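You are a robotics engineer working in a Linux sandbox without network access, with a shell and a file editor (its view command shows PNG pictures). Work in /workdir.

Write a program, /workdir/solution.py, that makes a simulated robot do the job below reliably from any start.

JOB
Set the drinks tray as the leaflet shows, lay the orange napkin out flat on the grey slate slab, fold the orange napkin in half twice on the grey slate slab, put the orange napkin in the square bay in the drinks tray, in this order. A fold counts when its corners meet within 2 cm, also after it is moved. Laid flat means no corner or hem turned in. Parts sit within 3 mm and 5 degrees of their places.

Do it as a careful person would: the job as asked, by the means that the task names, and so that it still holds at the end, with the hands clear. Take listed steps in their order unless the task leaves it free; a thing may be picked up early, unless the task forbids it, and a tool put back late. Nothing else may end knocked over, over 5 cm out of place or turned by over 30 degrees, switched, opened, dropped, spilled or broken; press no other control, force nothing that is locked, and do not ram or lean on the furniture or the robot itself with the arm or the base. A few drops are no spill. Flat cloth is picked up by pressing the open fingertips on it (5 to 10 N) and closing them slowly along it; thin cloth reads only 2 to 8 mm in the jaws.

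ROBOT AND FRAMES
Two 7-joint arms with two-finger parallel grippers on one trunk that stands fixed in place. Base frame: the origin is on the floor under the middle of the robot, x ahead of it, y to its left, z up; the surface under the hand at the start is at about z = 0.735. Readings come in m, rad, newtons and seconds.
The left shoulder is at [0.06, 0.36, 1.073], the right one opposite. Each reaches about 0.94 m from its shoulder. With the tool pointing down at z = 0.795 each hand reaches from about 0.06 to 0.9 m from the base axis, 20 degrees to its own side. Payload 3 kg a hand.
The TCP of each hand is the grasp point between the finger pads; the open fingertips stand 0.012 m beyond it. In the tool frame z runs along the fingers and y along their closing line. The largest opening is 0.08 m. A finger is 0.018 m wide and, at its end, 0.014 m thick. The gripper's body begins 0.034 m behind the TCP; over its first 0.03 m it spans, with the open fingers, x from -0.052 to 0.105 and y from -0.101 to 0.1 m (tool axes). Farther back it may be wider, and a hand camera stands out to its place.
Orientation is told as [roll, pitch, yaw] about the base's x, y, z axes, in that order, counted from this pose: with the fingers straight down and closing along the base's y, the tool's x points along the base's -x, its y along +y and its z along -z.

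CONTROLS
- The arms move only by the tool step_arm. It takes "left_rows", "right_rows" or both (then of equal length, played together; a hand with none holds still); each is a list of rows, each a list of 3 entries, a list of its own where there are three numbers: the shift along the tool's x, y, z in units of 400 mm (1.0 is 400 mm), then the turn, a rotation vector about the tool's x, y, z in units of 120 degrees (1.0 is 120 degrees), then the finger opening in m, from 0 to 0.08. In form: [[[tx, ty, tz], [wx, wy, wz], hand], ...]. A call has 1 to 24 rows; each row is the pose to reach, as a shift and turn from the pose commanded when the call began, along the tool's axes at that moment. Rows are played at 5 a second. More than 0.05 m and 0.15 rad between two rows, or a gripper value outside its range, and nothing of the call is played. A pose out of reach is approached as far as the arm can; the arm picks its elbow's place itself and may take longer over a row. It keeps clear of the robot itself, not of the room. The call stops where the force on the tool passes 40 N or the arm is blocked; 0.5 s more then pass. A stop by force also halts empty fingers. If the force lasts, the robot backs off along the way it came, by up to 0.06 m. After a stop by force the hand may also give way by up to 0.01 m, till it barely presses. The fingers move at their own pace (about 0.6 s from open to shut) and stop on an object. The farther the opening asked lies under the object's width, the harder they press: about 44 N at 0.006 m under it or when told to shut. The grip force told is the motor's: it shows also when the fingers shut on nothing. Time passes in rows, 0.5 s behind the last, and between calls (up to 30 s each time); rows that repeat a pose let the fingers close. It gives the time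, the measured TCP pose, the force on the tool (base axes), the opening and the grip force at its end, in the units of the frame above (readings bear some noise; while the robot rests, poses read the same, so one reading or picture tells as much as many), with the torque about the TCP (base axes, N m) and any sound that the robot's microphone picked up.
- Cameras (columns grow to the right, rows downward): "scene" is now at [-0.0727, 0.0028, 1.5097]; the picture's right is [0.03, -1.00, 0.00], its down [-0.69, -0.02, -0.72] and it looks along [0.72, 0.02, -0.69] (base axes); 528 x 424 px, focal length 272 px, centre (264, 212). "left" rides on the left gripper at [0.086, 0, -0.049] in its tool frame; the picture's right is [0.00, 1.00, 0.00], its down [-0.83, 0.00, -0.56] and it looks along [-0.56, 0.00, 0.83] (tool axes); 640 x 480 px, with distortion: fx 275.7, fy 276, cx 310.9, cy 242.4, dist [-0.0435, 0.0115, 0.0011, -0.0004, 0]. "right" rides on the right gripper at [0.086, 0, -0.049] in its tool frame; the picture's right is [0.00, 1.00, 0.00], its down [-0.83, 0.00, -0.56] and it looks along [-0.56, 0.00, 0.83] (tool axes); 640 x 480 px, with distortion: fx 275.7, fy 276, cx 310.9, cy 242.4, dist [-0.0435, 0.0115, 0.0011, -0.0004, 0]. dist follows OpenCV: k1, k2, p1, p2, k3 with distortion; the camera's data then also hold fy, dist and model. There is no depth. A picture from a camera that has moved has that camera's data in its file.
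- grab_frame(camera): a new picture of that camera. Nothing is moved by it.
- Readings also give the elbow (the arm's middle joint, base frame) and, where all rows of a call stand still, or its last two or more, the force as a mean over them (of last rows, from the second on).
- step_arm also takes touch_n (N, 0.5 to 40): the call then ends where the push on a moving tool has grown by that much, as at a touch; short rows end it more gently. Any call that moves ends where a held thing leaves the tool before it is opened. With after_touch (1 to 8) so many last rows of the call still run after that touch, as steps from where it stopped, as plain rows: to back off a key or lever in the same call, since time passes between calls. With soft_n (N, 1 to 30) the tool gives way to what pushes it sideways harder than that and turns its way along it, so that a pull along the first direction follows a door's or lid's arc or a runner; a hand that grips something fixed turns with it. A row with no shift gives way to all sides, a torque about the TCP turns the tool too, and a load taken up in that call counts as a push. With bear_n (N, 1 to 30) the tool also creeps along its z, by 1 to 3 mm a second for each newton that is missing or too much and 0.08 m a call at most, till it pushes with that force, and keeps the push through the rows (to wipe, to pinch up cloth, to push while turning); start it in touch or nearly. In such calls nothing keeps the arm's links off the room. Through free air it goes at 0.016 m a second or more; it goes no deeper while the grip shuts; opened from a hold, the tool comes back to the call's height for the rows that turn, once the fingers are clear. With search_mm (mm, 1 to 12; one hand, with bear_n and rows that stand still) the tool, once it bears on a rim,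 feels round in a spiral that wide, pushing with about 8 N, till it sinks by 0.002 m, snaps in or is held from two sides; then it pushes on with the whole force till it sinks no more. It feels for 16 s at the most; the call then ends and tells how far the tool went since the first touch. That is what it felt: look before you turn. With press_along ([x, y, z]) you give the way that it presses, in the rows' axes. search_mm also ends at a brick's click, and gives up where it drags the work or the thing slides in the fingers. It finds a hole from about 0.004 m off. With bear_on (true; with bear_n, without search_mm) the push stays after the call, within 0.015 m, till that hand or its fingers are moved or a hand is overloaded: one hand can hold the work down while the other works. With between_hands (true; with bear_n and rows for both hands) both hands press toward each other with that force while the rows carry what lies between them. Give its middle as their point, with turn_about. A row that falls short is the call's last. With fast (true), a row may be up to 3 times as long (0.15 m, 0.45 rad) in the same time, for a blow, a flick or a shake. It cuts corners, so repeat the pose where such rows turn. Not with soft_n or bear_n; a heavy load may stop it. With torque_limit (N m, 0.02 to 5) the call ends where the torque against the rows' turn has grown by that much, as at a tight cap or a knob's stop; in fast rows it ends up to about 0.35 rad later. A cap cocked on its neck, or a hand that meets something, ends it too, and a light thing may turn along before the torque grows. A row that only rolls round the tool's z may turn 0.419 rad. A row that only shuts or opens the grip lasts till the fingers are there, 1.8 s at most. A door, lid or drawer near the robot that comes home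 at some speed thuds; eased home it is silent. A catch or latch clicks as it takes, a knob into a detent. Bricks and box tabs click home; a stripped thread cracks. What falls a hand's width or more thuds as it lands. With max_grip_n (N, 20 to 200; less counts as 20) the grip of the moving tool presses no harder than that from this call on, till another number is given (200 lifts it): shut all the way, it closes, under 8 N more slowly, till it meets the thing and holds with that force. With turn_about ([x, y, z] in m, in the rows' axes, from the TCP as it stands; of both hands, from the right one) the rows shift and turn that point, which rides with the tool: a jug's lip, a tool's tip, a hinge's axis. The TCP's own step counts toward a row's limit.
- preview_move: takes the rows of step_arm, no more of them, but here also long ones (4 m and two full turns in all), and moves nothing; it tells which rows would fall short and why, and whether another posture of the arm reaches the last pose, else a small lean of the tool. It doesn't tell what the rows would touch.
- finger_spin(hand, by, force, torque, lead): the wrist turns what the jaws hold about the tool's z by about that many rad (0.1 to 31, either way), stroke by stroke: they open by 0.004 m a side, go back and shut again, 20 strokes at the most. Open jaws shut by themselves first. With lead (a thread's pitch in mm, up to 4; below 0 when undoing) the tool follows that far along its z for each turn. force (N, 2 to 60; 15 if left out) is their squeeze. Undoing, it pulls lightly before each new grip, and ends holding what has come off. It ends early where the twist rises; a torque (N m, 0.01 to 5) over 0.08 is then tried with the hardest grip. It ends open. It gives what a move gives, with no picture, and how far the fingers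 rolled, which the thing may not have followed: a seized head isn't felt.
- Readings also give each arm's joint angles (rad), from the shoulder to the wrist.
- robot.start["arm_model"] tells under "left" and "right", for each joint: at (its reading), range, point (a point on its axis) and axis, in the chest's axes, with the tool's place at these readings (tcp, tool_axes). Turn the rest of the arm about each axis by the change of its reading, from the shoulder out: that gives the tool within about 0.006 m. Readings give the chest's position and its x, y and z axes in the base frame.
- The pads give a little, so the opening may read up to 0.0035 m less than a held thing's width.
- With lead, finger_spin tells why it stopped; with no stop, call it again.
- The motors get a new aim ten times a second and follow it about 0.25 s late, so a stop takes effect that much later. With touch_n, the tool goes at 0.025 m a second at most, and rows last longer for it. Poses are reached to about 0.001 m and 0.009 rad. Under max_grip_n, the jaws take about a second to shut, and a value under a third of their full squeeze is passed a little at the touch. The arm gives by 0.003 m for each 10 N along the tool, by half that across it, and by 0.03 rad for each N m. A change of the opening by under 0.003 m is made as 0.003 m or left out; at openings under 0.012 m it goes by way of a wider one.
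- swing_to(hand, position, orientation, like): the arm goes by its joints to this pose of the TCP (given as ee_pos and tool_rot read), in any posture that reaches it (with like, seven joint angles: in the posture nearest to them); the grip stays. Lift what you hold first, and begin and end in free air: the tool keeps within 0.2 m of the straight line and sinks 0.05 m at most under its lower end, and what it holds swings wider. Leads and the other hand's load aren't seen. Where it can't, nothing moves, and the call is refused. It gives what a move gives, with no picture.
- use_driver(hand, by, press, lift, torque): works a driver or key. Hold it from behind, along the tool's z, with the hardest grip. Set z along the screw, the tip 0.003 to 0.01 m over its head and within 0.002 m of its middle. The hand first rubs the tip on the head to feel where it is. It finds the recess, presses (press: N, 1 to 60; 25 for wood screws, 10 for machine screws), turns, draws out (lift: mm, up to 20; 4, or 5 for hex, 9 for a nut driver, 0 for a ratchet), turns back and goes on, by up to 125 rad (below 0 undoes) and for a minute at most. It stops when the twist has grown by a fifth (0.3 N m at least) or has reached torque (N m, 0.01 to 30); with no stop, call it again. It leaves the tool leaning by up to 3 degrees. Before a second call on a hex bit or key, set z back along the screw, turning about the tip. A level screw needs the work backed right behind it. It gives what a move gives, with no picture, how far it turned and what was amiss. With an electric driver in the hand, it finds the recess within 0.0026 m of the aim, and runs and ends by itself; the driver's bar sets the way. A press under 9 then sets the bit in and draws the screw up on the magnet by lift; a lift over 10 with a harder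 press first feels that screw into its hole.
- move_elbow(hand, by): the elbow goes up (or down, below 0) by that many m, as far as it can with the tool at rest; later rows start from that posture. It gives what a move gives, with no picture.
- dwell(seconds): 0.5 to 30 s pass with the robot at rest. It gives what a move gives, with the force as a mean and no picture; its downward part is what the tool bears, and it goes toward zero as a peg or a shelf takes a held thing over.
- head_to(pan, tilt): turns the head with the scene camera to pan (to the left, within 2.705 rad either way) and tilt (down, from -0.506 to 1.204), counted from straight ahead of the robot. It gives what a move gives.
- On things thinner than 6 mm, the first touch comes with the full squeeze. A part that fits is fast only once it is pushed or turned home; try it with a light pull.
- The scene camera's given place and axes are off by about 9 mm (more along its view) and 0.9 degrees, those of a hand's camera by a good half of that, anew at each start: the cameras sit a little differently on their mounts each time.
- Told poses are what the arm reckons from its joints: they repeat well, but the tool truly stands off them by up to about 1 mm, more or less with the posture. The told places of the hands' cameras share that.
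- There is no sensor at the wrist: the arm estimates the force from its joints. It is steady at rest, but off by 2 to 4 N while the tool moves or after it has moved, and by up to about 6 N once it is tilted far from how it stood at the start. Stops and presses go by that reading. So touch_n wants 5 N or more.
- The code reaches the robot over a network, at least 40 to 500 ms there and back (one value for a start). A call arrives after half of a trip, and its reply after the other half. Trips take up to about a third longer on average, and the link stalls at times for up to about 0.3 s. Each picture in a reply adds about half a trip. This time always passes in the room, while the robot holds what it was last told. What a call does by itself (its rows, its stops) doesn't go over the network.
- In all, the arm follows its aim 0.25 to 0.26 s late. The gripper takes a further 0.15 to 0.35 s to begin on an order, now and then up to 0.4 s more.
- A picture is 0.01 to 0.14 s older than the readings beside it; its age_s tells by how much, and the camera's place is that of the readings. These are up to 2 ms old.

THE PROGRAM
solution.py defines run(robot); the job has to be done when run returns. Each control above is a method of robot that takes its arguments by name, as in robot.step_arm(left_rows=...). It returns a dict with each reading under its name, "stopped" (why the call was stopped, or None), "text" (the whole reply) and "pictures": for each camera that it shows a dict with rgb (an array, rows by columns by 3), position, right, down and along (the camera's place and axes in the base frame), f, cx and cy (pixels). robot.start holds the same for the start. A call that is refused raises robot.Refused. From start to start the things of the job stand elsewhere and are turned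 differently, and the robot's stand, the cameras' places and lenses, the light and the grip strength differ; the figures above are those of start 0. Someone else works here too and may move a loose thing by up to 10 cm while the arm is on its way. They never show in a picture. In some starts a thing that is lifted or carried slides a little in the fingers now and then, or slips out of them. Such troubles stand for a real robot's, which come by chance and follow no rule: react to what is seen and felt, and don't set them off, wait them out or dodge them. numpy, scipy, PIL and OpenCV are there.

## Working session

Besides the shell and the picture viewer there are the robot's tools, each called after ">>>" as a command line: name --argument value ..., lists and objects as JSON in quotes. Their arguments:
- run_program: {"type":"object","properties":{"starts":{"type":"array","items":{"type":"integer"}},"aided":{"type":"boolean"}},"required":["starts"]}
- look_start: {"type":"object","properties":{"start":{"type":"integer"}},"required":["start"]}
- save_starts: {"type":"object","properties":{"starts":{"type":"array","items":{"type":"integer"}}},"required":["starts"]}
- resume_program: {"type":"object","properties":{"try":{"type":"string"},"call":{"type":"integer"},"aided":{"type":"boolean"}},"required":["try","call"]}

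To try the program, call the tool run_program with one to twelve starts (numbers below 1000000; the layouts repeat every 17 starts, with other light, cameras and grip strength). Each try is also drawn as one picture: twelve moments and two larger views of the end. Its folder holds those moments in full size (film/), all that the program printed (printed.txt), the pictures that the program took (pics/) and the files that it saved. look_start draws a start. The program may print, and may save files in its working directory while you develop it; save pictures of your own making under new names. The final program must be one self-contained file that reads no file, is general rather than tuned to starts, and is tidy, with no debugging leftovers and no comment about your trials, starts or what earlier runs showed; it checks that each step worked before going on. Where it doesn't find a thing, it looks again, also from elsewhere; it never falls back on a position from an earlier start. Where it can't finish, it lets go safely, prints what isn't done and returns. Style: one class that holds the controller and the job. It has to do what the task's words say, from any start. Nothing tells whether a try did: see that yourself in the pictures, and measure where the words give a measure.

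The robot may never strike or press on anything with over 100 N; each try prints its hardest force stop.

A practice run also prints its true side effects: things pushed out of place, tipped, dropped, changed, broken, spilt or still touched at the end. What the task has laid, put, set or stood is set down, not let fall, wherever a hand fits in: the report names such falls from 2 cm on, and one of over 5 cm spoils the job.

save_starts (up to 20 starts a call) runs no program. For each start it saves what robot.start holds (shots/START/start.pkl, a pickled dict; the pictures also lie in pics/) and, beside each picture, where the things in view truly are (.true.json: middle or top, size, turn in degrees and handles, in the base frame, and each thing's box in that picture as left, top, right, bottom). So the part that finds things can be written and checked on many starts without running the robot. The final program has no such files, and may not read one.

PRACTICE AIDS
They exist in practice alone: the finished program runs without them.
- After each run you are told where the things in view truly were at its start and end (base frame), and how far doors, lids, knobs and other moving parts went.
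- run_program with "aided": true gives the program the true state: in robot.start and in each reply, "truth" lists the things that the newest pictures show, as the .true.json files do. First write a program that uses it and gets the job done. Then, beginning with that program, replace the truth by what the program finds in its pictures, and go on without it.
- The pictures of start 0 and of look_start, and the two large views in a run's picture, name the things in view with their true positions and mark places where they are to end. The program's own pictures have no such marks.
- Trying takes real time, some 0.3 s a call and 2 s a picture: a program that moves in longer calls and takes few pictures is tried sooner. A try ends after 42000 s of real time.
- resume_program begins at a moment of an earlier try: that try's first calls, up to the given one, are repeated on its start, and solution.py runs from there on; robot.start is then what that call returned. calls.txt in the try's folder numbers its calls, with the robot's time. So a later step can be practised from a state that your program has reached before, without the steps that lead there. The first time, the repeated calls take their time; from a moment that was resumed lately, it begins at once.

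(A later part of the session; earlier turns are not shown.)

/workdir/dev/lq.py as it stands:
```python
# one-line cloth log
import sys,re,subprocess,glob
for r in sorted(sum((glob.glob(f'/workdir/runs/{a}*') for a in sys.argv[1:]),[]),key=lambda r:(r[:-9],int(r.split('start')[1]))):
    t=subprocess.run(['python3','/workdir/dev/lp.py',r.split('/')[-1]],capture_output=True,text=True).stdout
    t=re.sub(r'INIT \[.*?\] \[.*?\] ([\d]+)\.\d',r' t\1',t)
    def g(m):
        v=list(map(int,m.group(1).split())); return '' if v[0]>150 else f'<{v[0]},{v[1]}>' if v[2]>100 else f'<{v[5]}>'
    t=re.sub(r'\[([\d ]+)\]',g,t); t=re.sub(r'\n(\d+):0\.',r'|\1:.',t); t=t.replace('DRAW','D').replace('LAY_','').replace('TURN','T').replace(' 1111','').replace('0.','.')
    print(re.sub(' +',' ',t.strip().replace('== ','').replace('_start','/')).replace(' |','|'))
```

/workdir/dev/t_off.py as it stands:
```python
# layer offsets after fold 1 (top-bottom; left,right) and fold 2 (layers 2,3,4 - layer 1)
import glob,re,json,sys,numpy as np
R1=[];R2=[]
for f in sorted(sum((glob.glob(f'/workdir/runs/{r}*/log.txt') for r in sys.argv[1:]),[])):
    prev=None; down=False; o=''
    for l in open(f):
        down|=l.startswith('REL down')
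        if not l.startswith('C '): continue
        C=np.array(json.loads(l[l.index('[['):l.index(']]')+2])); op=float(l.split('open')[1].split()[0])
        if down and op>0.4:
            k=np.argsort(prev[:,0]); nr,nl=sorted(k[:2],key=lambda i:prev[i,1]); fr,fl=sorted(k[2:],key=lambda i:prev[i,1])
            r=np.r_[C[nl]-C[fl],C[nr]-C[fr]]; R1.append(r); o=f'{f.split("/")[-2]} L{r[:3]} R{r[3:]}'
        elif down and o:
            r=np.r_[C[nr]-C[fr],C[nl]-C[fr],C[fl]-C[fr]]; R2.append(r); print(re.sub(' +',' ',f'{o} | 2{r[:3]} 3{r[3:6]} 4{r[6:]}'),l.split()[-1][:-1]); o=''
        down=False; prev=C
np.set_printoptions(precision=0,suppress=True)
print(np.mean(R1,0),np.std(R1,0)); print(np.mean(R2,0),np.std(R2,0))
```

```bash
cd /workdir && cat dev/p7_clothvision.py dev/p8_cloth.py | head -c 29500
```

```text
    # -------------------------------------------------------- seeing the napkin

    def find_slab(self, view):
        """The slab's low and high corner: the grey patch, with the napkin on it, left of the tray."""
        places = self.grid((0.45, self.tray[1]), (1.0, self.tray[1] + 0.7), 0.002)
        colours, seen = self.plan_view(view, at(places, TABLE))
        red, yellow, light = self.tones(view, colours)
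        grey = seen & (red > -0.25) & (red + yellow < 0.08) & (light < -0.2)
        grey = self.largest(ndimage.binary_opening(grey, np.ones((5, 5))))
        self.slab = np.array([[places[grey][:, k][order].item() for k, order in enumerate(ends)]
                              for ends in np.argsort(places[grey], axis=0)[[40, -40]]])
        border = self.grid(self.slab[0] + (-0.012, 0.03), (self.slab[0, 0] + 0.012, self.slab[1, 1] - 0.03), 0.0005)
        slope = ndimage.gaussian_filter(self.plan_view(view, at(border, TABLE))[0], (1.5, 4, 0), order=(1, 0, 0))
        self.slab[0, 0] = np.median(border[length(slope).argmax(axis=0), 0, 0])
        tray_end = self.on_tray(TRAY_HALF * np.array([(1, 1), (1, -1), (-1, 1), (-1, -1)]))[:, 1].max()
        self.stage = np.array([self.slab[:, 0].mean(), (max(tray_end + 0.02, self.slab[0, 1]) + self.slab[1, 1]) / 2])
        beside = self.grid((self.slab[0, 0], self.slab[1, 1] + 0.028), self.slab[1] + (0.05, 0.2), 0.015).reshape(-1, 2)
        self.heap = np.concatenate([at(beside, TABLE + 0.01), at(beside, TABLE + 0.03), at(beside + (0, 0.07), TABLE + 0.05)])

    @property
    def edge(self):
        """How far ahead the table begins."""
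        return self.slab[0, 0] - TABLE_MARGIN

    @staticmethod
    def largest(mask):
        labels, count = ndimage.label(mask)
        return labels == 1 + np.bincount(labels.ravel(), minlength=2)[1:].argmax()

    def in_bay(self, points, margin=0.0):
        return np.all(np.abs(self.in_tray(points) - BAY_MIDDLE) < BAY_HALF - margin, axis=-1)

    def see_napkin(self, view, height=TABLE + 0.002, area=None):
        """The napkin's outline, anticlockwise in steps of 2 mm."""
        low, high = self.slab + [[0.003 - TABLE_MARGIN, -0.14], [0.06, 0.1]] if area is None else area
        places = self.grid(low, high, 0.001)
        colours, seen = self.plan_view(view, at(places, height))
        red, yellow, light = self.tones(view, colours)
        plain = np.all((places > self.slab[0] + 0.005) & (places < self.slab[1] - 0.005), axis=-1)
        plain &= np.any(np.abs(self.in_tray(places)) > TRAY_HALF + [0.03, 0.015], axis=-1)
        shining = plain & (red > 0.08) & (light > -0.1)
        plain |= self.in_bay(places, 0.005)
        orange = shining | np.where(plain, red > 0.25, ((red > 0.56) | (red > yellow + 0.24)) & (light > -0.55))
        mask = ndimage.binary_fill_holes(self.largest(ndimage.binary_opening(orange & seen, np.ones((3, 3)))))
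        if mask.sum() < 3000:
            return None
        contour = max(cv2.findContours(mask.T.astype(np.uint8), cv2.RETR_EXTERNAL, cv2.CHAIN_APPROX_NONE)[0], key=len)[::-1, 0]
        contour = low + 0.001 * ndimage.gaussian_filter1d(contour.astype(float), 1.5, axis=0, mode="wrap")
        run = np.append(0.0, np.cumsum(length(np.diff(contour, axis=0))))
        outline = np.column_stack([np.interp(np.arange(0, run[-1], 0.002), run, values) for values in contour.T])
        napkin = SimpleNamespace(outline=outline, share=1e-6 * mask.sum() / NAPKIN ** 2, centre=places[mask].mean(axis=0),
                                 corners=self.outline_corners(outline), points=self.quadrilateral(outline))
        napkin.sides = np.roll(napkin.points, -1, axis=0) - napkin.points
        napkin.whole = np.array([self.is_whole(outline, self.corner_near(napkin, point)) for point in napkin.points])
        return napkin

    @staticmethod
    def straight_run(points):
        """Direction and length of the straight stretch with which a piece of outline begins."""
        for count in range(8, len(points)):
            way = unit(points[count] - points[2])
            if np.abs((points[2:count] - points[2]) @ across(way)).max() > 0.0015 + 0.00004 * count:
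                break
        return unit(points[min(count - 1, 20)] - points[2]), 0.002 * (count - 1)

    def outline_corners(self, outline):
        """The outline's sharp points, each with the two edges that leave it."""
        turn = wrap(bearing(np.roll(outline, -10, axis=0) - outline) - bearing(outline - np.roll(outline, 10, axis=0)))
        corners = []
        for index in np.flatnonzero((turn == ndimage.maximum_filter1d(turn, 15, mode="wrap")) & (turn > 0.7)):
            piece = outline.take(index + np.arange(-10, 11), axis=0, mode="wrap")
            index += np.argmax(piece[5:-5] @ across(piece[0] - piece[-1])) - 5
            around = np.roll(outline, -index, axis=0)
            ways, runs = zip(self.straight_run(around), self.straight_run(np.roll(around[::-1], 1, axis=0)))
            corners.append(SimpleNamespace(index=index, point=around[0], ways=np.array(ways), runs=np.array(runs)))
        return corners

    def corner_near(self, napkin, point, reach=0.015):
        return min((c for c in napkin.corners if length(c.point - point) < reach), key=lambda c: length(c.point - point), default=None)

    @staticmethod
    def quadrilateral(outline):
        """The four points of an outline that enclose the most, anticlockwise from the near right one."""
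        diagonals = heading(np.radians(cv2.minAreaRect(outline.astype(np.float32))[2] + np.arange(45, 360, 90)))
        points = outline[np.argmax(outline @ diagonals.T, axis=0)]
        for k in list(range(4)) * 2:
            points[k] = outline[np.argmax(outline @ across(points[k - 1] - points[k - 3]))]
        return np.roll(points, -points.sum(axis=1).argmin(), axis=0)

    @staticmethod
    def is_whole(outline, corner):
        """Whether two straight hems run right up to this point and meet there squarely."""
        if corner is None:
            return False
        around = np.roll(outline, -corner.index, axis=0)
        starts, ways = around[[9, -9]], unit(around[[24, -24]] - around[[9, -9]])
        return abs(ways[0] @ ways[1]) < 0.26 and np.abs(np.sum((corner.point - starts) * across(ways), axis=1)).max() < 0.008

    @staticmethod
    def stagger(napkin, k):
        """How far apart the outermost tips of the layers lie at a corner of the folded napkin."""
        near = napkin.outline[length(napkin.outline - napkin.points[k]) < 0.05]
        ways = unit([napkin.sides[k - 1] - napkin.sides[k - 3], napkin.sides[k - 2] - napkin.sides[k]])
        return length(np.subtract(*near[np.argmax(near @ (ways + 0.35 * ways[::-1]).T, axis=0)]))

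    def hanging_share(self):
        """How much of the napkin's face the head sees hanging between the hands."""
        view, (x, right, top), left = self.look("scene"), self.pose("right")[0], self.pose("left")[0][1]
        places = np.insert(self.grid((right - 0.05, top - 0.3), (left + 0.05, top), 0.004), 0, x, axis=-1)
        return self.largest(self.tones(view, self.plan_view(view, places)[0])[0] > 0.56).sum() * (0.004 / NAPKIN) ** 2

    @staticmethod
    def depth_in(napkin, point):
        return cv2.pointPolygonTest(napkin.outline.astype(np.float32), point.tolist(), True)
    # ------------------------------------------------------ handling the napkin

    def reaching(self, hand, position, yaw):
        """The pose at this place that leans away from the shoulder no more than the reach calls for."""
        about = np.cross(unit(at(position - self.shoulder[hand], 0.0)), UP)
        axes = rotation(np.arange(0, 1.1, 0.01)[:, None] * about) @ attitude(yaw)
        return position, axes[np.argmax(np.minimum(self.spare_reach(hand, position, axes), 0.008))]

    def on_cloth(self, spot):
        return at(spot, ON_CLOTH + (TRAY_FLOOR - TABLE) * self.in_bay(spot))

    def footing(self, hand, spot, yaws, opening=0.044, height=0.0):
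        """Tool axes that set both fingertips on this spot with room round the hand, or None."""
        yaws = [yaw for yaw in yaws if abs(wrap(yaw - self.easy_yaw(hand, at(spot, TABLE)))) < 2.7]
        if not yaws or (not height and spot[0] < self.edge + 0.005):
            return None
        axes = Rotation.from_euler("yz", list(itertools.product(LEANS, yaws))).as_matrix() @ FINGERS_DOWN
        positions = np.tile(self.on_cloth(spot) + height * UP, (len(axes), 1))
        fits = np.minimum(self.spare_reach(hand, positions + 0.02 * UP, axes), self.clearance(hand, positions, axes, opening, self.obstacles())) > 0.007
        return axes[fits.argmax()] if fits.any() else None

    def either_way(self, hand, spot, yaw):
        easy = self.easy_yaw(hand, at(spot, TABLE))
        return sorted((yaw, yaw + np.pi), key=lambda angle: abs(wrap(angle - easy)))

    def check_arrival(self, hand, position):
        if length(self.pose(hand)[0] - position) > 0.012:
            raise Mishap(f"the {hand} hand did not get to its place")

    @staticmethod
    def check_room(hand, axes):
        if axes is None:
            raise Mishap(f"the {hand} hand has no room at the napkin")

    def hover(self, hand, spot, axes, opening=0.044, height=0.08):
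        self.check_room(hand, axes)
        self.travel(hand, at(spot, TABLE + height), axes, opening)
        self.check_arrival(hand, at(spot, TABLE + height))

    def touch_down(self, hand, spot, axes):
        self.move(hand, self.on_cloth(spot) + 0.016 * UP, axes, step=0.012)
        self.move(hand, self.on_cloth(spot) - 0.0135 * UP, axes, step=0.005, touch_n=6)
        self.check_arrival(hand, self.on_cloth(spot))

    def pinch(self, hand, spot, axes):
        """Press the open fingertips on the cloth and close them slowly along it."""
        self.check_room(hand, axes)
        self.touch_down(hand, spot, axes)
        for _ in range(3):
            openings = [min(self.width(hand), 0.08), *np.arange(min(self.width(hand), 0.08), 0.004, -0.005), 0.0, 0.0]
            if not self.fingers(hand, openings, bear_n=7, press_along=(-UP @ axes).tolist(), max_grip_n=20):
                break
        self.fingers(hand, [0.0])
        self.pinching.add(hand)
        self.check_pinches()

    def check_pinches(self):
        for hand in self.pinching:
            if self.width(hand) < 0.0008:
                raise Mishap(f"the napkin is not in the {hand} hand")

    def carry(self, routes, step=0.02):
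        """Take the napkin through stops of (spot, height over the table, yaw), as many for each hand, easing in and out."""
        stops = {hand: np.array([(*self.pose(hand)[0], self.yaw_of(hand))] + [(*spot, TABLE + height, yaw) for spot, height, yaw in route])
                 for hand, route in routes.items()}
        run = np.append(0.0, np.cumsum(np.max([length(np.diff(stop, axis=0) * (1, 1, 1, 0.2)) for stop in stops.values()], axis=0)))
        count = np.arange(1, int(run[-1] / step) + 5)
        speeds = np.minimum(np.minimum(count, count[::-1]), 4)
        rows = {hand: np.column_stack([np.interp(run[-1] * np.cumsum(speeds) / speeds.sum(), run, values) for values in stop.T])
                for hand, stop in stops.items()}
        self.together({hand: [self.reaching(hand, row[:3], row[3]) for row in rows[hand]] for hand in rows})
        self.check_pinches()
        for hand, stop in stops.items():
            self.check_arrival(hand, stop[-1, :3])

    def lay(self, ends, way, drop, run_up, step=0.02):
        """Bring the hanging napkin in on a gentle slope, so that its lower end trails, and lay it down up to the given stops."""
        routes = {hand: [(spot - (drop + run_up) * way, drop + 0.03, yaw), (spot - (drop - 0.025) * way, drop - 0.025, yaw), (spot, height, yaw)]
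                  for hand, (spot, height, yaw) in ends.items()}
        self.carry({hand: route[:1] for hand, route in routes.items()})
        self.carry({hand: route[1:] for hand, route in routes.items()}, step)

    def yaw_of(self, hand):
        return self.lean_and_twist(hand, *self.pose(hand))[1]

    def release(self, hands):
        self.play({hand: [(self.pose(hand)[0] + lift * UP, self.pose(hand)[1], 0.04) for lift in (0, 0, 0, 0, 0.01, 0.025, 0.04, 0.06)]
                   for hand in hands})
        self.pinching -= set(hands)

    def put_down(self):
        """Lower whatever the hands still have of the napkin over the slab, and let go of it."""
        self.pinching = {hand for hand in self.pinching if self.width(hand) >= 0.0008}
        if "left" in self.pinching and self.pose("left")[0][2] > TABLE + 0.16:
            self.pinching.discard("right")
        for hand in [hand for hand in HANDS if hand not in self.pinching]:
            self.release([hand])
            if hand == "right" or self.pinching:
                self.park(hand)
        if self.pinching:
            spots = {hand: np.maximum(self.pose(hand)[0][:2], (self.edge + 0.06, -np.inf)) for hand in self.pinching}
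            height = max(TABLE + 0.04, *(self.pose(hand)[0][2] for hand in spots))
            if len(spots) == 1 and height > TABLE + 0.06 and all(spot[1] > self.slab[0, 1] - 0.05 or spot[0] < self.edge + 0.11 for spot in spots.values()):
                spots = {hand: self.stage if hand == "left" else self.right_place() for hand in spots}
            self.together({hand: [self.reaching(hand, at(spot, z), self.yaw_of(hand)) for z in (height, TABLE + 0.035)]
                           for hand, spot in spots.items()}, step=0.02)
            self.release(spots)

    def drag(self, start, end, yaw, turn=0.0, opening=0.07):
        """Press the left fingertips on the napkin, and slide and turn it."""
        easy = self.easy_yaw("left", at(start, TABLE))
        yaw = easy - turn / 2 + wrap(yaw - easy + turn / 2, np.pi)
        shares = np.linspace(0, 1, 2 + int(abs(turn) / 0.8))
        spots = start + shares[:, None] * (end - start)
        for first in self.either_way("left", start, yaw) if abs(turn) < 0.8 else [yaw]:
            route = [self.footing("left", spot, [first + share * turn], opening) for spot, share in zip(spots, shares)]
            if all(axes is not None for axes in route):
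                break
        else:
            raise Mishap("the left hand has no room to slide the napkin")
        self.hover("left", start, route[0], opening)
        self.touch_down("left", start, route[0])
        self.through("left", list(zip(at(spots, self.pose("left")[0][2]), route)), step=0.008, bear_n=4, press_along=(-UP @ route[0]).tolist())
        self.move("left", self.pose("left")[0] + 0.05 * UP, step=0.015)

    def view_from_above(self, spot):
        self.make_room_for("left")
        axes = attitude(0.0, 0.39)
        self.travel("left", *self.within_reach("left", at(spot, TABLE + 0.33) - axes @ EYE, axes), 0.08)
        return self.look("left")

    def survey_napkin(self):
        for shift in ((-0.03, 0.0), (-0.06, -0.12), (-0.06, 0.1)):
            napkin = self.see_napkin(self.view_from_above(self.stage + shift))
            if napkin:
                return napkin
        raise Mishap("the napkin is not on the slab")

    def find_napkin(self):
        """The napkin on the slab, brought back there if it lies in the bay or before the tray."""
        with contextlib.suppress(Mishap):
            return self.survey_napkin()
        front = np.array([self.edge + 0.08, self.tray[1]])
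        for middle in (self.on_tray(BAY_MIDDLE), front + (0, 0.1), front - (0, 0.12)):
            hand = "left" if middle[1] > -0.05 else "right"
            napkin = self.see_round(hand, middle)
            grips = [(spot, self.footing(hand, spot, YAWS[::6], 0.06))
                     for spot in (napkin.centre, *(napkin.centre + napkin.points) / 2)] if napkin else []
            for spot, axes in [grip for grip in grips if grip[1] is not None][:1]:
                self.hover(hand, spot, axes, 0.06)
                self.pinch(hand, spot, axes)
                self.carry({hand: [(stop, 0.38, self.yaw_of(hand)) for stop in (spot, (front[0], spot[1]), self.right_place())]})
                self.put_down()
                return self.survey_napkin()
        raise Unfinished("the napkin is nowhere within reach")

    def see_round(self, hand, middle):
        """What there is of the napkin round a place in the bay or beside the slab."""
        self.make_room_for(hand)
        axes = attitude(0.0, 0.2)
        self.travel(hand, *self.within_reach(hand, at(middle - (0.06, 0.0), TABLE + 0.26) - axes @ EYE, axes), 0.08)
        area = np.maximum(middle - 0.15, (self.edge + 0.004, -np.inf)), middle + 0.15
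        return self.see_napkin(self.look(hand), self.on_cloth(middle)[2] - 0.008, area)

    def corner_below(self, hand, point, reach):
        """The napkin's corner at this point, as the hand hovering over it sees it now."""
        napkin = self.see_napkin(self.look(hand))
        corner = napkin and self.corner_near(napkin, point, reach)
        if not corner:
            raise Mishap("the napkin no longer lies where it was seen")
        return corner

    # ----------------------------------------------------- spreading the napkin

    def right_place(self):
        """Where the right hand holds the napkin's near right corner."""
        return np.array([self.slab[0, 0] + 0.08, self.stage[1] - 0.125])

    def corner_grip(self, hand, point, side, inset=0.0):
        """Where and how to take a corner so that a hem, at best that towards the other hand, stands uncreased between the pads."""
        top = -SIDE[hand] * across(side)
        for (along, inward), turn in itertools.product(((top, side), (side, top)), (0.0, 0.3, -0.3)):
            spot = point + 0.013 * along + inset * inward
            axes = self.footing(hand, spot, [bearing(along) + turn])
            if axes is not None:
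                break
        return spot, axes

    def pinch_corner(self, hand, point, side, reach=0.03):
        for inset in (0.003, 0.006, 0.012):
            self.hover(hand, *self.corner_grip(hand, point, side))
            point = self.corner_below(hand, point, reach).point
            with contextlib.suppress(Mishap):
                return self.pinch(hand, *self.corner_grip(hand, point, side, inset))
            self.release([hand])
            self.check_pinches()
        raise Mishap(f"the {hand} hand does not get hold of the napkin's corner")

    def hem_grips(self, napkin, inset):
        """Grips some way along the edges that leave the corners, the best first."""
        grips = []
        for corner, k in itertools.product(napkin.corners, (0, 1)):
            run = np.clip(corner.runs[k] - 0.025, 0.025, 0.065)
            index = corner.index + (1 - 2 * k) * int(run / 0.002)
            before, point, after = napkin.outline.take([index - 6, index, index + 6], axis=0, mode="wrap")
            spot = point + inset * across(unit(after - before))
            axes = self.footing("left", spot, self.either_way("left", spot, bearing(after - before)))
            merit = (min(corner.runs[k], 0.13) + min(corner.runs[1 - k], 0.05)) * (1 + self.is_whole(napkin.outline, corner))
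            if axes is not None:
                grips.append((merit, spot, axes))
        return [grip[1:] for grip in sorted(grips, key=lambda grip: -grip[0])]

    def trail(self):
        """Let the napkin hang from the left hand and lay it down so that its lowest corner lies before the right hand."""
        goal = bend = self.right_place() - (0.035, 0.03)
        for _ in range(3):
            end = bend + (0.05, 0.27)
            self.make_room_for("left")
            self.carry({"left": [((self.pose("left")[0][:2] + self.stage) / 2, 0.3, self.yaw_of("left")), (bend + (0.02, 0.1), 0.39, 0.0),
                                 (bend - (0, 0.25), 0.37, 0.0)]}, 0.035)
            self.carry({"left": [(bend, 0.24, 0.0), (end, 0.05, -0.4)]})
            self.travel("right", at(goal - (0, 0.03), TABLE + 0.19), attitude(ABREAST["right"]), 0.08)
            napkin = self.see_napkin(self.look("right"))
            tip = max(napkin.corners if napkin else [], key=lambda corner: length(corner.point - end), default=None)
            if not tip or length(tip.point - end) < 0.22:
                break
            if self.corner_grip("right", tip.point, tip.ways[0])[1] is not None:
                return tip
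            bend = goal + np.clip(bend - tip.point, -0.03, (0.03, 0.0))
        raise Mishap("no corner of the napkin came within the right hand's reach")

    def hang(self, spot, angle, most, yaws):
        """Lift the napkin with both hands, the right one over the spot, and part them till it is taut."""
        spots = {hand: self.pose(hand)[0][:2] for hand in HANDS}
        span = min(length(spots["left"] - spots["right"]), most)
        ends = {"left": spot + span * heading(angle), "right": spot}
        self.carry({hand: [(spots[hand], 0.14, self.yaw_of(hand)), (ends[hand], 0.29, yaws[hand])] for hand in HANDS})
        self.move("left", at(spot + (most + 0.002) * heading(angle), TABLE + 0.29), step=0.004, touch_n=6)
        self.check_pinches()
        return length(self.pose("left")[0] - self.pose("right")[0]) - 0.004

    def leave_to_right_hand(self):
        """Let go with the left hand and look with it at the napkin, which the right one still holds."""
        self.release(["left"])
        axes = attitude(ABREAST["left"], 0.39)
        self.travel("left", at(self.stage + (-0.07, 0.12), TABLE + 0.3) - axes @ EYE, axes, 0.08)
        return self.see_napkin(self.look("left"))

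    def first_grip(self, napkin, choice, top_only, folded):
        """Spot, axes and opening for picking the napkin up; a narrow pinch takes only the top layer."""
        inset, opening = (0.024, 0.032) if top_only or folded else (0.017, 0.044)
        grips = self.hem_grips(napkin, inset)[:5] or [(napkin.centre, self.footing("left", napkin.centre, YAWS[::6]))]
        if folded:
            side = unit(napkin.sides[1])
            spot = napkin.points[2] - 0.06 * side + (inset + 0.004) * across(side)
            grips = [(spot, self.footing("left", spot, self.either_way("left", spot, bearing(side))))]
        return *grips[choice % len(grips)], opening

    def open_out(self, spot, axes, opening):
        """Pick the napkin up here, and go on till two neighbouring corners of it are in the hands."""
        self.hover("left", spot, axes, opening)
        self.pinch("left", spot, axes)
        tip = self.trail()
        self.pinch_corner("right", tip.point, tip.ways[0])
        place, yaws = self.right_place(), {"left": self.yaw_of("left"), "right": ABREAST["right"]}
        span = self.hang(place + (-0.07, 0.04), 1.0, 0.34, yaws)
        slant = min(np.clip(np.arccos(min(NAPKIN / (span + 0.035), 1.0)), 0.4, 0.75) + 0.2,
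                    np.arcsin(min((self.slab[1, 1] - 0.065 - place[1]) / span, 1.0)))
        self.lay({"left": (place + span * heading(slant), 0.03, yaws["left"]), "right": (place, 0.035, yaws["right"])},
                 heading(slant + 0.15 - np.pi / 2), 0.19, 0.06)
        napkin = self.leave_to_right_hand()
        corners = [corner for corner in napkin.corners if length(corner.point - place) > 0.14] if napkin else []
        if not corners:
            raise Mishap("no second corner of the napkin came to light")
        corner = max(corners, key=lambda corner: corner.point @ heading(slant + 1.75))
        apart = place - corner.point
        self.carry({"right": [(corner.point + max(length(apart), 0.23) * unit(apart), 0.03, bearing(-apart))]})
        self.pinch_corner("left", corner.point, corner.ways[1], 0.05)

    def take_near_corners(self, napkin):
        along = unit(napkin.sides[3])
        self.hover("left", napkin.points[3] - 0.1 * along, attitude(ABREAST["left"]), height=0.16)
        self.pinch_corner("right", napkin.points[0], across(along))
        self.pinch_corner("left", napkin.points[3], across(along), 0.04)

    def lay_out(self):
        """Hang the napkin from two corners and lay it down, if it hangs open with those over the table's edge, where they uncurl."""
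        span = self.hang(self.stage - (0.06, 0.117), np.pi / 2, NAPKIN - 0.022, ABREAST)
        hangs_open = any(self.hanging_share() > 0.56 for _ in range(4))
        shoulder = self.shoulder["right"]
        middle = self.stage[1] - 0.025 * ramp(self.stage[1] - shoulder[1], 0.7, 0.745)
        lanes = {hand: middle + SIDE[hand] * span / 2 for hand in HANDS}
        far = shoulder[0] + np.sqrt(0.925 ** 2 - (lanes["right"] - shoulder[1]) ** 2)
        near, height, drop = (np.clip(far - 0.3, self.edge - 0.055, self.edge - 0.045), 0.012, 0.255) if hangs_open else (self.edge + 0.06, 0.035, 0.21)
        self.lay({hand: (np.array([near, lanes[hand]]), height, ABREAST[hand]) for hand in HANDS}, HEMS[3], drop, min(far - near - drop, 0.1))
        napkin = self.leave_to_right_hand()
        if hangs_open and (not napkin or napkin.share < 0.42):
            self.carry({"right": [(self.pose("right")[0][:2], 0.38, ABREAST["right"])]})
            raise Mishap("too little of the napkin lies on the table to let go of it")
        self.release(["right"])

    def draw_hem(self, napkin, k, goal):
        """Slide the napkin by one hem till that lies square with its middle at the goal."""
        side = unit(napkin.sides[k])
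        starts = np.linspace(napkin.points[k] + napkin.sides[k] / 2 + 0.035 * across(side), napkin.centre, 8)
        start = max(starts, key=lambda point: min(0.012, *(self.depth_in(napkin, point + off * side) for off in (-0.04, 0.04))))
        turn = np.clip(wrap(bearing(across(HEMS[k])) - bearing(side)), -0.5, 0.5)
        self.drag(start, goal - 0.035 * HEMS[k] + start - starts[0], bearing(across(side)), turn)

    def lies_flat(self, napkin):
        on_slab = np.all((napkin.points > self.slab[0]) & (napkin.points < self.slab[1]))
        shortfall = NAPKIN - length(napkin.sides).min() + 0.008 * np.sum(~napkin.whole)
        return on_slab and napkin.share > 0.985 and shortfall < 0.012

    def spread_napkin(self, folded):
        """Open the napkin, lay it down and draw it smooth, as often as it takes to see it lie flat."""
        goals = (self.stage[0] - 0.015, self.folding_lane(NAPKIN)) + NAPKIN / 2 * HEMS
        drawn = smoothed = laid = opened = failed = 0
        for _ in range(self.ROUNDS):
            try:
                napkin = self.find_napkin()
                if self.lies_flat(napkin):
                    return napkin
                near_hem = napkin.whole[[0, 3]].all() and abs(length(napkin.sides[3]) - NAPKIN + 0.005) < 0.02
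                if napkin.outline[:, 0].min() < self.slab[0, 0] + 0.005 and napkin.share > 0.35 and not drawn:
                    drawn += 1
                    self.draw_hem(napkin, 1, goals[1])
                elif napkin.whole.all() and napkin.share > 0.7 + 0.07 * smoothed and smoothed < 4:
                    smoothed += 1
                    k = np.sum((goals - napkin.points - napkin.sides / 2) * HEMS, axis=1).argmax()
                    self.draw_hem(napkin, k, goals[k] + 0.008 * HEMS[k])
                elif (near_hem and (opened or not folded) or napkin.share > 0.92) and laid < 2:
                    laid += 1
                    if self.corner_grip("right", napkin.points[0] + (0.01, 0), across(unit(napkin.sides[3])))[1] is None:
                        self.draw_hem(napkin, 3, goals[3] + 0.02 * HEMS[3])
                        continue
                    drawn = smoothed = 0
                    self.take_near_corners(napkin)
                    self.lay_out()
                else:
                    drawn = smoothed = laid = 0
                    grip = self.first_grip(napkin, opened * (napkin.share > 0.7) + failed // 2, failed % 2, folded and not opened)
                    opened += 1
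                    self.open_out(*grip)
                    self.lay_out()
                failed = 0
            except Mishap as mishap:
                self.note(mishap)
                failed += 1
                self.put_down()
        raise Unfinished("the napkin does not lie flat")
```

```bash
cd /workdir && cat dev/p9_fold.py
```

```text
    # ------------------------------------------- folding and stowing the napkin

    @staticmethod
    def tip_pose(hand, spot, height, tilt, apart=0.0, turn=0.0):
        """The pose with the fingertips here, the jaws closing fore and aft, and the fingers tilted to point ahead."""
        axes = rotation(turn * UP) @ rotation([0.0, -tilt, 0.0]) @ attitude(ABREAST[hand], -apart)
        return at(spot, TABLE + height) - FINGER[0][0] * axes[:, 2], axes

    def folding_pose(self, hand, spot, height, apart, turn=0.0):
        """The pose as upright and as near to this height as the reach and the room allow, and its tilt."""
        tilts = np.arange(0.0, 0.9, 0.02)
        positions, axes = map(np.array, zip(*(self.tip_pose(hand, spot, height + 0.015 * tilt, tilt, apart, turn) for tilt in tilts)))
        positions[:, 2] = np.maximum(positions[:, 2], TABLE + 0.006 - (axes[:, 2] @ HAND_CORNERS.T).min(axis=1))
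        room = self.clearance(hand, positions, axes, 0.02, self.obstacles())
        best = np.argmax(5 * np.minimum(room, 0.005) + np.minimum(self.spare_reach(hand, positions, axes), 0.003))
        return self.within_reach(hand, positions[best], axes[best]), tilts[best]

    def slide_out(self, napkin, lane):
        """Draw the near hem out over the table's edge; gives its two corners."""
        self.draw_hem(napkin, 3, np.array([self.edge - OVERHANG, lane]))
        depths, napkin = length(napkin.sides[[0, 2]]), self.survey_napkin()
        ends = napkin.outline[napkin.outline[:, 0] < self.edge + 0.045, 1]
        hems = napkin.points[[1, 2], 0] - depths
        self.note((hems, self.edge))
        if len(ends) < 4 or np.abs(hems - self.edge + OVERHANG).max() > 0.012:
            raise Mishap("the napkin's hem does not lie along the table's edge")
        hems = (hems + self.edge - OVERHANG) / 2
        return {"right": np.array([hems[0], ends.min() + 0.002]), "left": np.array([hems[1], ends.max() - 0.003])}

    def scoop(self, lanes, apart):
        """Raise a finger of each hand under the overhanging hem and close the other one on it, which takes all layers."""
        def pose(hand, back, height, opening=0.08, aside=0.0):
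            ahead, up = (-back, height) + opening / 2 * heading(SCOOP_TILT) + FINGER[0][1] * apart[hand] * across(heading(SCOOP_TILT))
            return self.tip_pose(hand, (self.edge + ahead, lanes[hand] + SIDE[hand] * aside), up, SCOOP_TILT, apart[hand])

        self.make_room_for(next(iter(lanes)))
        for hand in lanes:
            position, axes = pose(hand, 0.05, 0.13, aside=0.05)
            upright = position + 0.06 * UP, attitude(ABREAST[hand])
            if not self.swing_arm(hand, *upright, EDGE_POSTURES[hand][0]):
                self.travel(hand, *upright)
                self.swing_arm(hand, *upright, EDGE_POSTURES[hand][0])
            self.swing_arm(hand, position, axes, EDGE_POSTURES[hand][1])
            self.move(hand, *pose(hand, 0.04, 0.06, aside=0.05), 0.08)
        for stops, step in ((((0.045, 0.04), (0.045, -0.027)), 0.02), (((0.002, -0.027), (0.002, -0.027), (0.002, 0.004)), 0.006)):
            self.together({hand: [pose(hand, *stop) for stop in stops] for hand in lanes}, step)
            for hand in lanes:
                self.check_arrival(hand, pose(hand, *stops[-1])[0])
        self.play({hand: [(*pose(hand, 0.002, 0.005, w), max(w - 0.004, 0.0)) for w in np.linspace(0.08, 0.0, 21)] for hand in lanes}, max_grip_n=20)
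        self.play({hand: [(*pose(hand, 0.002, 0.005, 0.0), 0.0)] for hand in lanes})
        self.pinching |= set(lanes)
        self.rel('shut')
        self.check_pinches()

    def take_hem(self, napkin, lane, insets, apart):
        """Get the near hem into the hands, each so far in from the corner named for it; gives the corners and the hands' lanes."""
        depth = length(napkin.sides[0])
        for _ in range(3):
            try:
                corners = self.slide_out(napkin, lane)
                lanes = {hand: corners[side][1] - SIDE[side] * inset for hand, (side, inset) in insets.items()}
                self.scoop(lanes, apart)
                return corners, lanes
            except Mishap as mishap:
                self.note(mishap)
                self.release(insets)
                self.draw_hem(self.survey_napkin(), 1, np.array([self.slab[0, 0] + 0.015 + depth, lane]))
                napkin = self.survey_napkin()
                if abs(length(napkin.sides[[0, 2]]) - depth).max() > 0.012:
                    break
        raise Mishap("the hands do not get hold of the napkin's hem")

    def far_corner(self, hand, point):
        """The corner near this point where the far hem of the lying half meets its side."""
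        napkin = self.see_napkin(self.look(hand), TABLE + 0.004)
        ahead, out = ((napkin.outline - point) * (1, SIDE[hand])).T if napkin else np.zeros((2, 0))
        side = out[(np.abs(ahead + 0.04) < 0.018) & (np.abs(out) < 0.045)]
        end = ahead[(np.abs(out - np.median(side) + 0.035) < 0.025) & (np.abs(ahead) < 0.045)] if len(side) else []
        if len(end) < 5:
            raise Mishap("the napkin has not followed the hands")
        return point + (np.median(end), SIDE[hand] * np.median(side))

    def folding_lane(self, width):
        """Where the middle of a napkin this wide has to lie for the right hand to fold it most upright."""
        lanes = np.arange(self.slab[0, 1] + 0.02 + width / 2, self.slab[1, 1] - 0.012 - width / 2, 0.007)
        return min(lanes, key=lambda lane: 0.1 * abs(lane - self.stage[1]) + sum(
            self.folding_pose("right", (self.slab[0, 0] + ahead, lane - width / 2 + 0.013), 0.009, 0.24)[1] for ahead in (0.115, 0.125, 0.145)))

    def fold(self, napkin, width, insets, apart, allowance):
        """Take the near corners over to the far ones."""
        lane = self.folding_lane(width)
        corners, lanes = self.take_hem(napkin, lane, {hand: (hand, insets[hand]) for hand in HANDS}, apart)
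        spare = {hand: self.edge - corners[hand][0] + 0.006 for hand in HANDS}

        def go(spots, stops, step, turn=0.0):
            routes = {hand: [self.folding_pose(hand, spot + ahead * heading(turn), height, apart[hand], turn)[0] for ahead, height in stops]
                      for hand, spot in spots.items()}
            self.together(routes, step)

        far, shift = self.slab[0, 0] + 0.008 + NAPKIN / 2, lane - width / 2 - corners["right"][1]
        spots = {hand: np.array([far - NAPKIN + spare[hand], lanes[hand] + shift]) for hand in HANDS}
        go(spots, ((0.055, 0.025), (0.0, 0.025), (0.04, 0.072), (0.108, 0.1)), 0.012)
        self.check_pinches()
        goals = {hand: self.far_corner(hand, np.array([far, corners[hand][1] + shift])) for hand in HANDS}
        self.rel('apex', [])
        line = unit(goals["left"] - goals["right"])
        spots = {hand: goals[hand] - SIDE[hand] * insets[hand] * line + spare[hand] * across(line) + allowance[hand] for hand in HANDS}
        go(spots, ((-0.03, 0.036), (0.0, 0.009)), 0.008, bearing(-across(line)))
        self.rel('down')
        self.play({hand: [(*self.pose(hand), 0.02)] * 3 for hand in HANDS})
        self.pinching.clear()
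        go(spots, ((0.01, 0.01), (0.02, 0.01), (0.03, 0.01), (0.02, 0.06)), 0.008, bearing(-across(line)))
        self.smooth_hem((goals["left"] + goals["right"]) / 2, 0.003 + 0.0025 * NAPKIN / width)
        return self.check_folded(self.survey_napkin(), width, (2,) if width < NAPKIN else (1, 2))

    def smooth_hem(self, middle, height):
        """Stroke the open fingers out over the far hem, so that it does not stay standing."""
        self.make_room_for("left")
        axes = attitude()
        self.hover("left", middle - (0.05, 0.0), axes, 0.07, 0.06)
        stops = (-0.045, 0.016), (-0.022, 0.014), (-0.005, height), (-0.005, height), (0.0, 0.04)
        self.through("left", [(at(middle + (ahead, 0.0), TABLE + FINGER[0][0] + up), axes) for ahead, up in stops], step=0.008)

    def check_folded(self, napkin, width, corners=()):
        """A layer that sticks out or is turned in shows in the outline's size or shape."""
        excess = length(napkin.sides[:3]) - (NAPKIN / 2, width, NAPKIN / 2)
        frame = napkin.points.astype(np.float32)
        bulge = max(abs(cv2.pointPolygonTest(frame, point.tolist(), True)) for point in napkin.outline)
        self.note((excess, round(bulge, 4), [round(self.stagger(napkin, k), 4) for k in corners]))
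        if excess.max() > 0.017 or excess.min() < -0.02 or bulge > 0.016 or any(self.stagger(napkin, k) > 0.0195 for k in corners):
            raise Mishap("the napkin's corners do not meet")
        return napkin

    def turn_napkin(self, napkin, turn, goal):
        """Press on the folded napkin's middle, turn it, and slide it to lie square at the goal."""
        place = np.array([goal[0], self.stage[1]])
        for _ in range(4):
            middle, askew = napkin.points.mean(axis=0), bearing(across(napkin.sides[3] - napkin.sides[1]) + napkin.sides[0] - napkin.sides[2])
            if not turn and abs(askew) < 0.15 and length(middle - goal) < 0.02:
                return napkin
            self.drag(middle, place, askew + np.pi / 2 * (length(napkin.sides[0]) > 0.2), turn - askew, 0.08)
            napkin, place, turn = self.survey_napkin(), goal, 0.0
        raise Mishap("the napkin does not follow the fingers")

    def stow(self, napkin):
        """Take the folded napkin by its four hems, near the corners, and lay it in the bay."""
        bay = self.on_tray(BAY_MIDDLE)
        hand, turn = "left" if bay[1] > self.tray[1] else "right", wrap(self.tray[2] + np.pi / 2, np.pi)
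        lane = min(self.stage[1], self.shoulder[hand][1] + 0.655)
        napkin = self.turn_napkin(napkin, np.pi, np.array([self.slab[0, 0] + 0.09, lane]))
        corners, lanes = self.take_hem(napkin, lane, {hand: ("right", 0.045)}, {hand: 0.0})
        lane = lanes[hand]
        middle = bay + (lane - (corners["left"][1] + corners["right"][1]) / 2) * across(heading(turn))

        def over_bay(ahead, height, tilt=SCOOP_TILT):
            return self.within_reach(hand, *self.tip_pose(hand, middle + ahead * heading(turn), height, tilt, 0.0, turn))

        for route, step in (([self.tip_pose(hand, (self.edge + 0.06, lane), 0.14, SCOOP_TILT)], 0.012),
                            ([self.tip_pose(hand, (self.edge + 0.07, middle[1]), 0.15, SCOOP_TILT), over_bay(0.05, 0.155), over_bay(0.075, 0.14)], 0.02),
                            ([over_bay(0.04, 0.112), over_bay(-0.005, 0.075), over_bay(-0.046, 0.027, 0.5)], 0.01)):
            self.through(hand, route, step=step)
            self.rel('stow', ['scene', hand])
            self.check_pinches()
            self.check_arrival(hand, route[-1][0])
        self.fingers(hand, [0.02] * 3)
        self.pinching.clear()
        self.through(hand, [over_bay(-0.086, 0.067, 0.5)], step=0.008)
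        napkin = self.see_round(hand, bay)
        if not napkin or not self.in_bay(self.check_folded(napkin, NAPKIN / 2).outline, -0.004).all():
            raise Mishap("the napkin does not lie within the bay")

    # ------------------------------------------------------------------ the job

    def serve_napkin(self):
        """Spread, fold and stow the napkin, beginning anew if a step spoils it."""
        self.find_slab(self.view_from_above(np.array([0.69, self.tray[1] + 0.37])))
        for _ in range(5):
            try:
                folded, self.steps_done = self.steps_done > 1, 1
                napkin = self.spread_napkin(folded)
                self.steps_done = 2
                napkin = self.fold(napkin, **FIRST_FOLD)
                napkin = self.turn_napkin(napkin, np.pi / 2, np.array([self.slab[0, 0] + 0.15, self.folding_lane(NAPKIN / 2)]))
                napkin = self.fold(napkin, **SECOND_FOLD)
                self.steps_done = 3
                self.stow(napkin)
                return
            except Mishap as mishap:
                self.note(mishap)
                self.put_down()
        raise Unfinished("the napkin does not stay folded")

    def free_hands(self):
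        """Lower what the hands hold till it touches, let go of it and bring them clear."""
        if self.pinching:
            self.put_down()
        for hand in HANDS:
            if self.held[hand]:
                part = self.carried(hand)
                for spot in self.halfway_spots(part, 0.04)[:1]:
                    self.bring(hand, self.pose(hand)[0] + spot - part.foot + 0.04 * UP, self.pose(hand)[1])
                self.move(hand, at(self.pose(hand)[0], TABLE), step=0.005, touch_n=6)
                self.let_go(hand, self.carried(hand))
        for hand in sorted(HANDS, key=lambda hand: -self.pose(hand)[0][0]):
            self.park(hand)

    def run(self):
        try:
            self.set_tray()
            self.serve_napkin()
        except (Unfinished, self.robot.Refused) as trouble:
            print(f"Not done: {', '.join(STEPS[self.steps_done:])} ({trouble})")
        finally:
            with contextlib.suppress(self.robot.Refused):
                self.free_hands()
```

```bash
cd /workdir && cat dev/xf.py dev/x18.py dev/t_sheet.py; python3 dev/t_off.py 040 | cut -c1-220 | head -50
```

```text
class XF(XP):
    def rel(s,m,cams=None):
        s.study(sorted(s.pinching)[:1] if cams is None else cams); C=s.corners()
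        for h in sorted(s.pinching):
            p,a=s.pose(h); R=(C-p-0.012*a[:,2])@a*[1,SIDE[h],-1]*1e3
            print('REL',m,h,round(s.width(h)*1e3,1),[r.round().astype(int).tolist() for r in R if length(r)<70])
    def pairs(s,m):
        C=s.corners(); print('C',m,np.round((C-[0,0,TABLE])*1e3).astype(int).tolist(),'top',round((s.nap()['top_z']-TABLE)*1e3),'open',s.nap()['lies_open'],'gaps',np.sort(np.round(length(C[:,None]-C[None])[np.triu_indices(4,1)]*1e3).astype(int)))
    def survey_napkin(s):
        n=super().survey_napkin()
        if s.steps_done>1: s.pairs(s.n)
        return n
    def see_round(s,*a):
        s.tag='bay'; n=super().see_round(*a)
        if n: print(f'NAP {n.share:.2f}',n.whole.astype(int),np.round(length(n.sides)*1e3).astype(int)); s.pairs('bay')
        return n
def traced(name):
    def f(s,*a,**k):
        print('DO',name,s.n,s.state['time_s']); return getattr(XP,name)(s,*a,**k)
    setattr(XF,name,f)
for name in 'open_out take_near_corners lay_out draw_hem fold stow turn_napkin'.split(): traced(name)
def quiet(name):
    g=getattr(XF,name)
    def f(s,*a):
        try: g(s,*a)
        except (IndexError,KeyError,TypeError): print('no truth',a[0])
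    setattr(XF,name,f)
quiet('rel'); quiet('pairs')
def swing_arm(s,h,p,a,q=None):
    r=XP.swing_arm(s,h,p,a,q); print('SWING',h,r,np.round(p,2),q is not None,np.round(s.state[h+'_joint angles'],2),np.round((s.pose(h)[0]-p)*1e3),s.state['stopped']); return r
XF.swing_arm=swing_arm
def hanging_share(s):
    n=s.ntop; s.tag='hang'; r=XP.hanging_share(s); s.tag='mid'; s.ntop=n; print(f'H{r:.2f}'); return r
XF.hanging_share=hanging_share
def leave(s):
    n=XP.leave_to_right_hand(s); print(f'L{n.share:.2f}' if n else 'L-'); return n
XF.leave_to_right_hand=leave
class XT(XF):
    def stow(s,n):
        if int(s.robot.start['left_ee_pos'][0]*1e4)%3==0 and not hasattr(s,'forced'):
            s.forced=1; raise Mishap('forced redo')
        return super().stow(n)
    def survey_napkin(s):
        s.t1=getattr(s,'t1',s.state['time_s'])
        if s.state['time_s']-s.t1>1500: raise Unfinished('time')
        return super().survey_napkin()
@guarded
def run(robot):
    XT(robot).run(); print('END')
# t_sheet.py run from to: small plan views of the slab with pinch marks and true corners
exec(open('/workdir/dev/off.py').read())
ims=[]; m=.0028
for spec in sys.argv[1:]:
    r,a,b=spec.split(':')
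    for f in G(r+'/*.pkl'):
        n=int(os.path.basename(f)[:3])
        if not int(a)<=n<=int(b) or 'hang' in f or 'low' in f or 'study' in f: continue
        j,v=full(f); st=pickle.load(open(os.path.dirname(f)+'/state.pk','rb'))
        P=j.grid((.49,st['slab'][0,1]-.07),(.89,st['slab'][1,1]+.03),m)[::-1,::-1]; c,seen=j.plan_view(v,at(P,TABLE+.004))
        im=label(c*(.4+.6*seen[...,None]),r[-3:]+'/'+os.path.basename(f)[:-4]); px=lambda q:tuple(((P[0,0]-q[:2])/m)[::-1].round().astype(int).tolist())
        for T in truth([v],'napkin') if v.truth else []:
            for q in T['own_corners']: cv2.circle(im,px(q),2,(0,0,255),-1)
        for p,q in v.d.get('marks',[]): cv2.line(im,px(p),px(q),(0,255,0),2)
        ims.append(im)
save(ims,8)
040_start106 L[-2 -9 13] R[ 1 -12 4] | 2[12 2 2] 3[3 5 4] 4[5 6 6] 12
040_start108 L[-3 -6 15] R[-12 -7 15] | 2[ 7 -2 9] 3[ 5 -25 2] 4[ 5 -3 10] 26
040_start109 L[ 8 13 8] R[-4 13 5] | 2[-8 -2 2] 3[-2 -4 13] 4[-7 -5 19] 21
040_start110 L[ 3 -7 0] R[ 2 -6 0] | 2[9 0 0] 3[-4 -1 6] 4[-3 -4 7] 14
040_start110 L[-2 -8 1] R[-2 -2 2] | 2[ 3 -1 4] 3[ 1 -6 8] 4[ 3 -6 9] 11
040_start111 L[-5 -1 6] R[-11 0 11] | 2[ 4 -8 9] 3[0 2 9] 4[-2 4 12] 14
040_start111 L[-5 -2 9] R[-5 -2 14] | 2[ 3 -2 8] 3[ 0 -4 8] 4[-1 -3 10] 10
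040_start112 L[-1 1 2] R[-1 -3 11] | 2[-4 6 6] 3[-7 3 7] 4[-7 2 10] 12
040_start112 L[-15 0 8] R[-4 -3 3] | 2[ 1 -4 2] 3[ 1 -14 9] 4[-5 3 5] 18
040_start113 L[-11 -1 3] R[-1 -6 1] | 2[4 0 1] 3[ 5 -13 11] 4[-1 -6 11] 18
040_start115 L[-5 0 1] R[-5 -9 11] | 2[9 1 9] 3[ 7 -4 7] 4[ 4 -1 8] 13
040_start117 L[ 0 -1 13] R[10 8 0] | 2[-4 9 0] 3[0 2 7] 4[ 0 -3 11] 17
[-3. -2.  7. -3. -2.  6.] [6. 6. 5. 6. 7. 5.]
[ 3. -0.  4.  1. -5.  8. -1. -1. 10.] [6. 4. 3. 4. 8. 3. 4. 4. 3.]
```

```bash
cd /workdir && python3 dev/t_sheet.py 040_start107:89:160 && python3 dev/lq.py 040_start114 | cut -c850-1400
```

```text
5 H.82 L.66|149:.67 D|150:.93 1101 TAKE p1.9 p2.2 S236 H.87 L.70 Not done: lay the napkin out flat, fold the napkin twice, put the napkin in the bay (time) END
```

View /workdir/v/a.png

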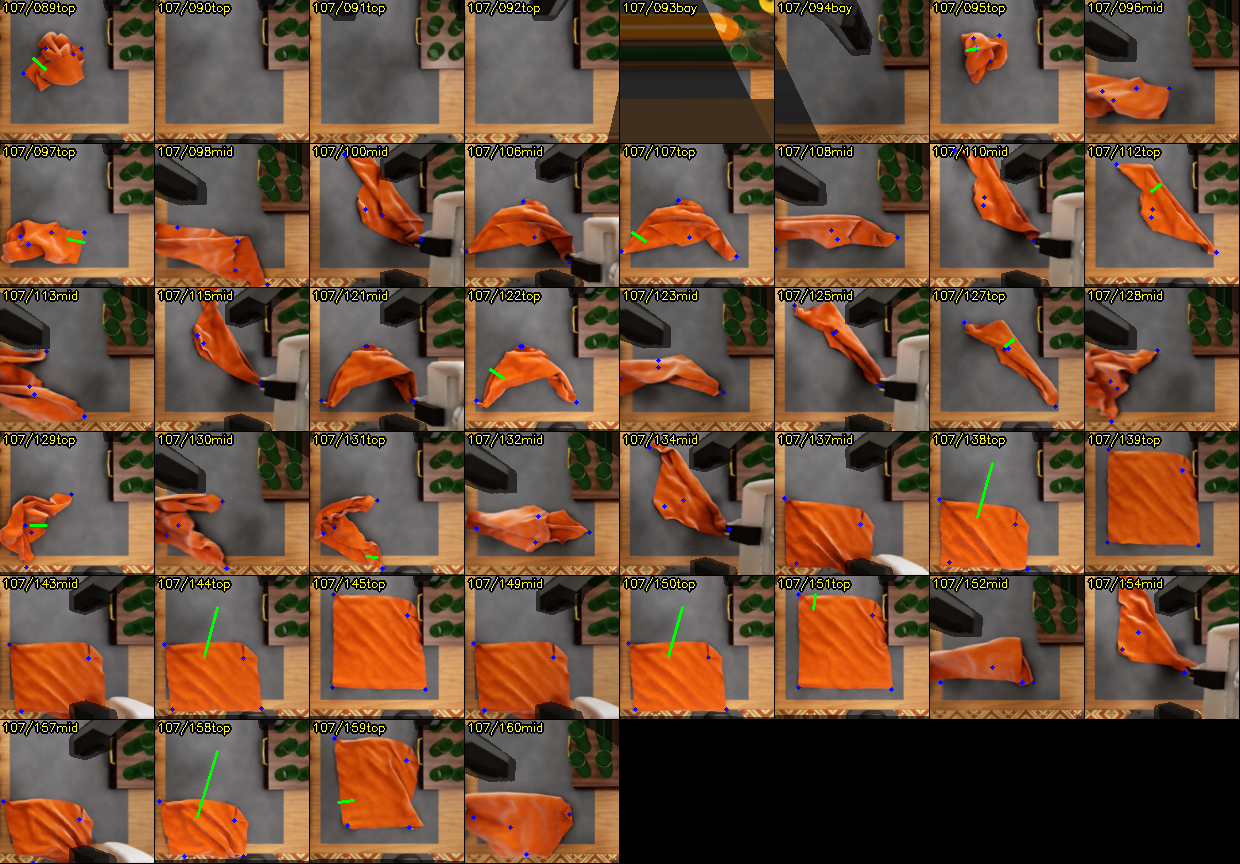

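```bash
cd /workdir && python3 dev/t_sheet.py 040_start114:81:156
```

```text
(no output)
```

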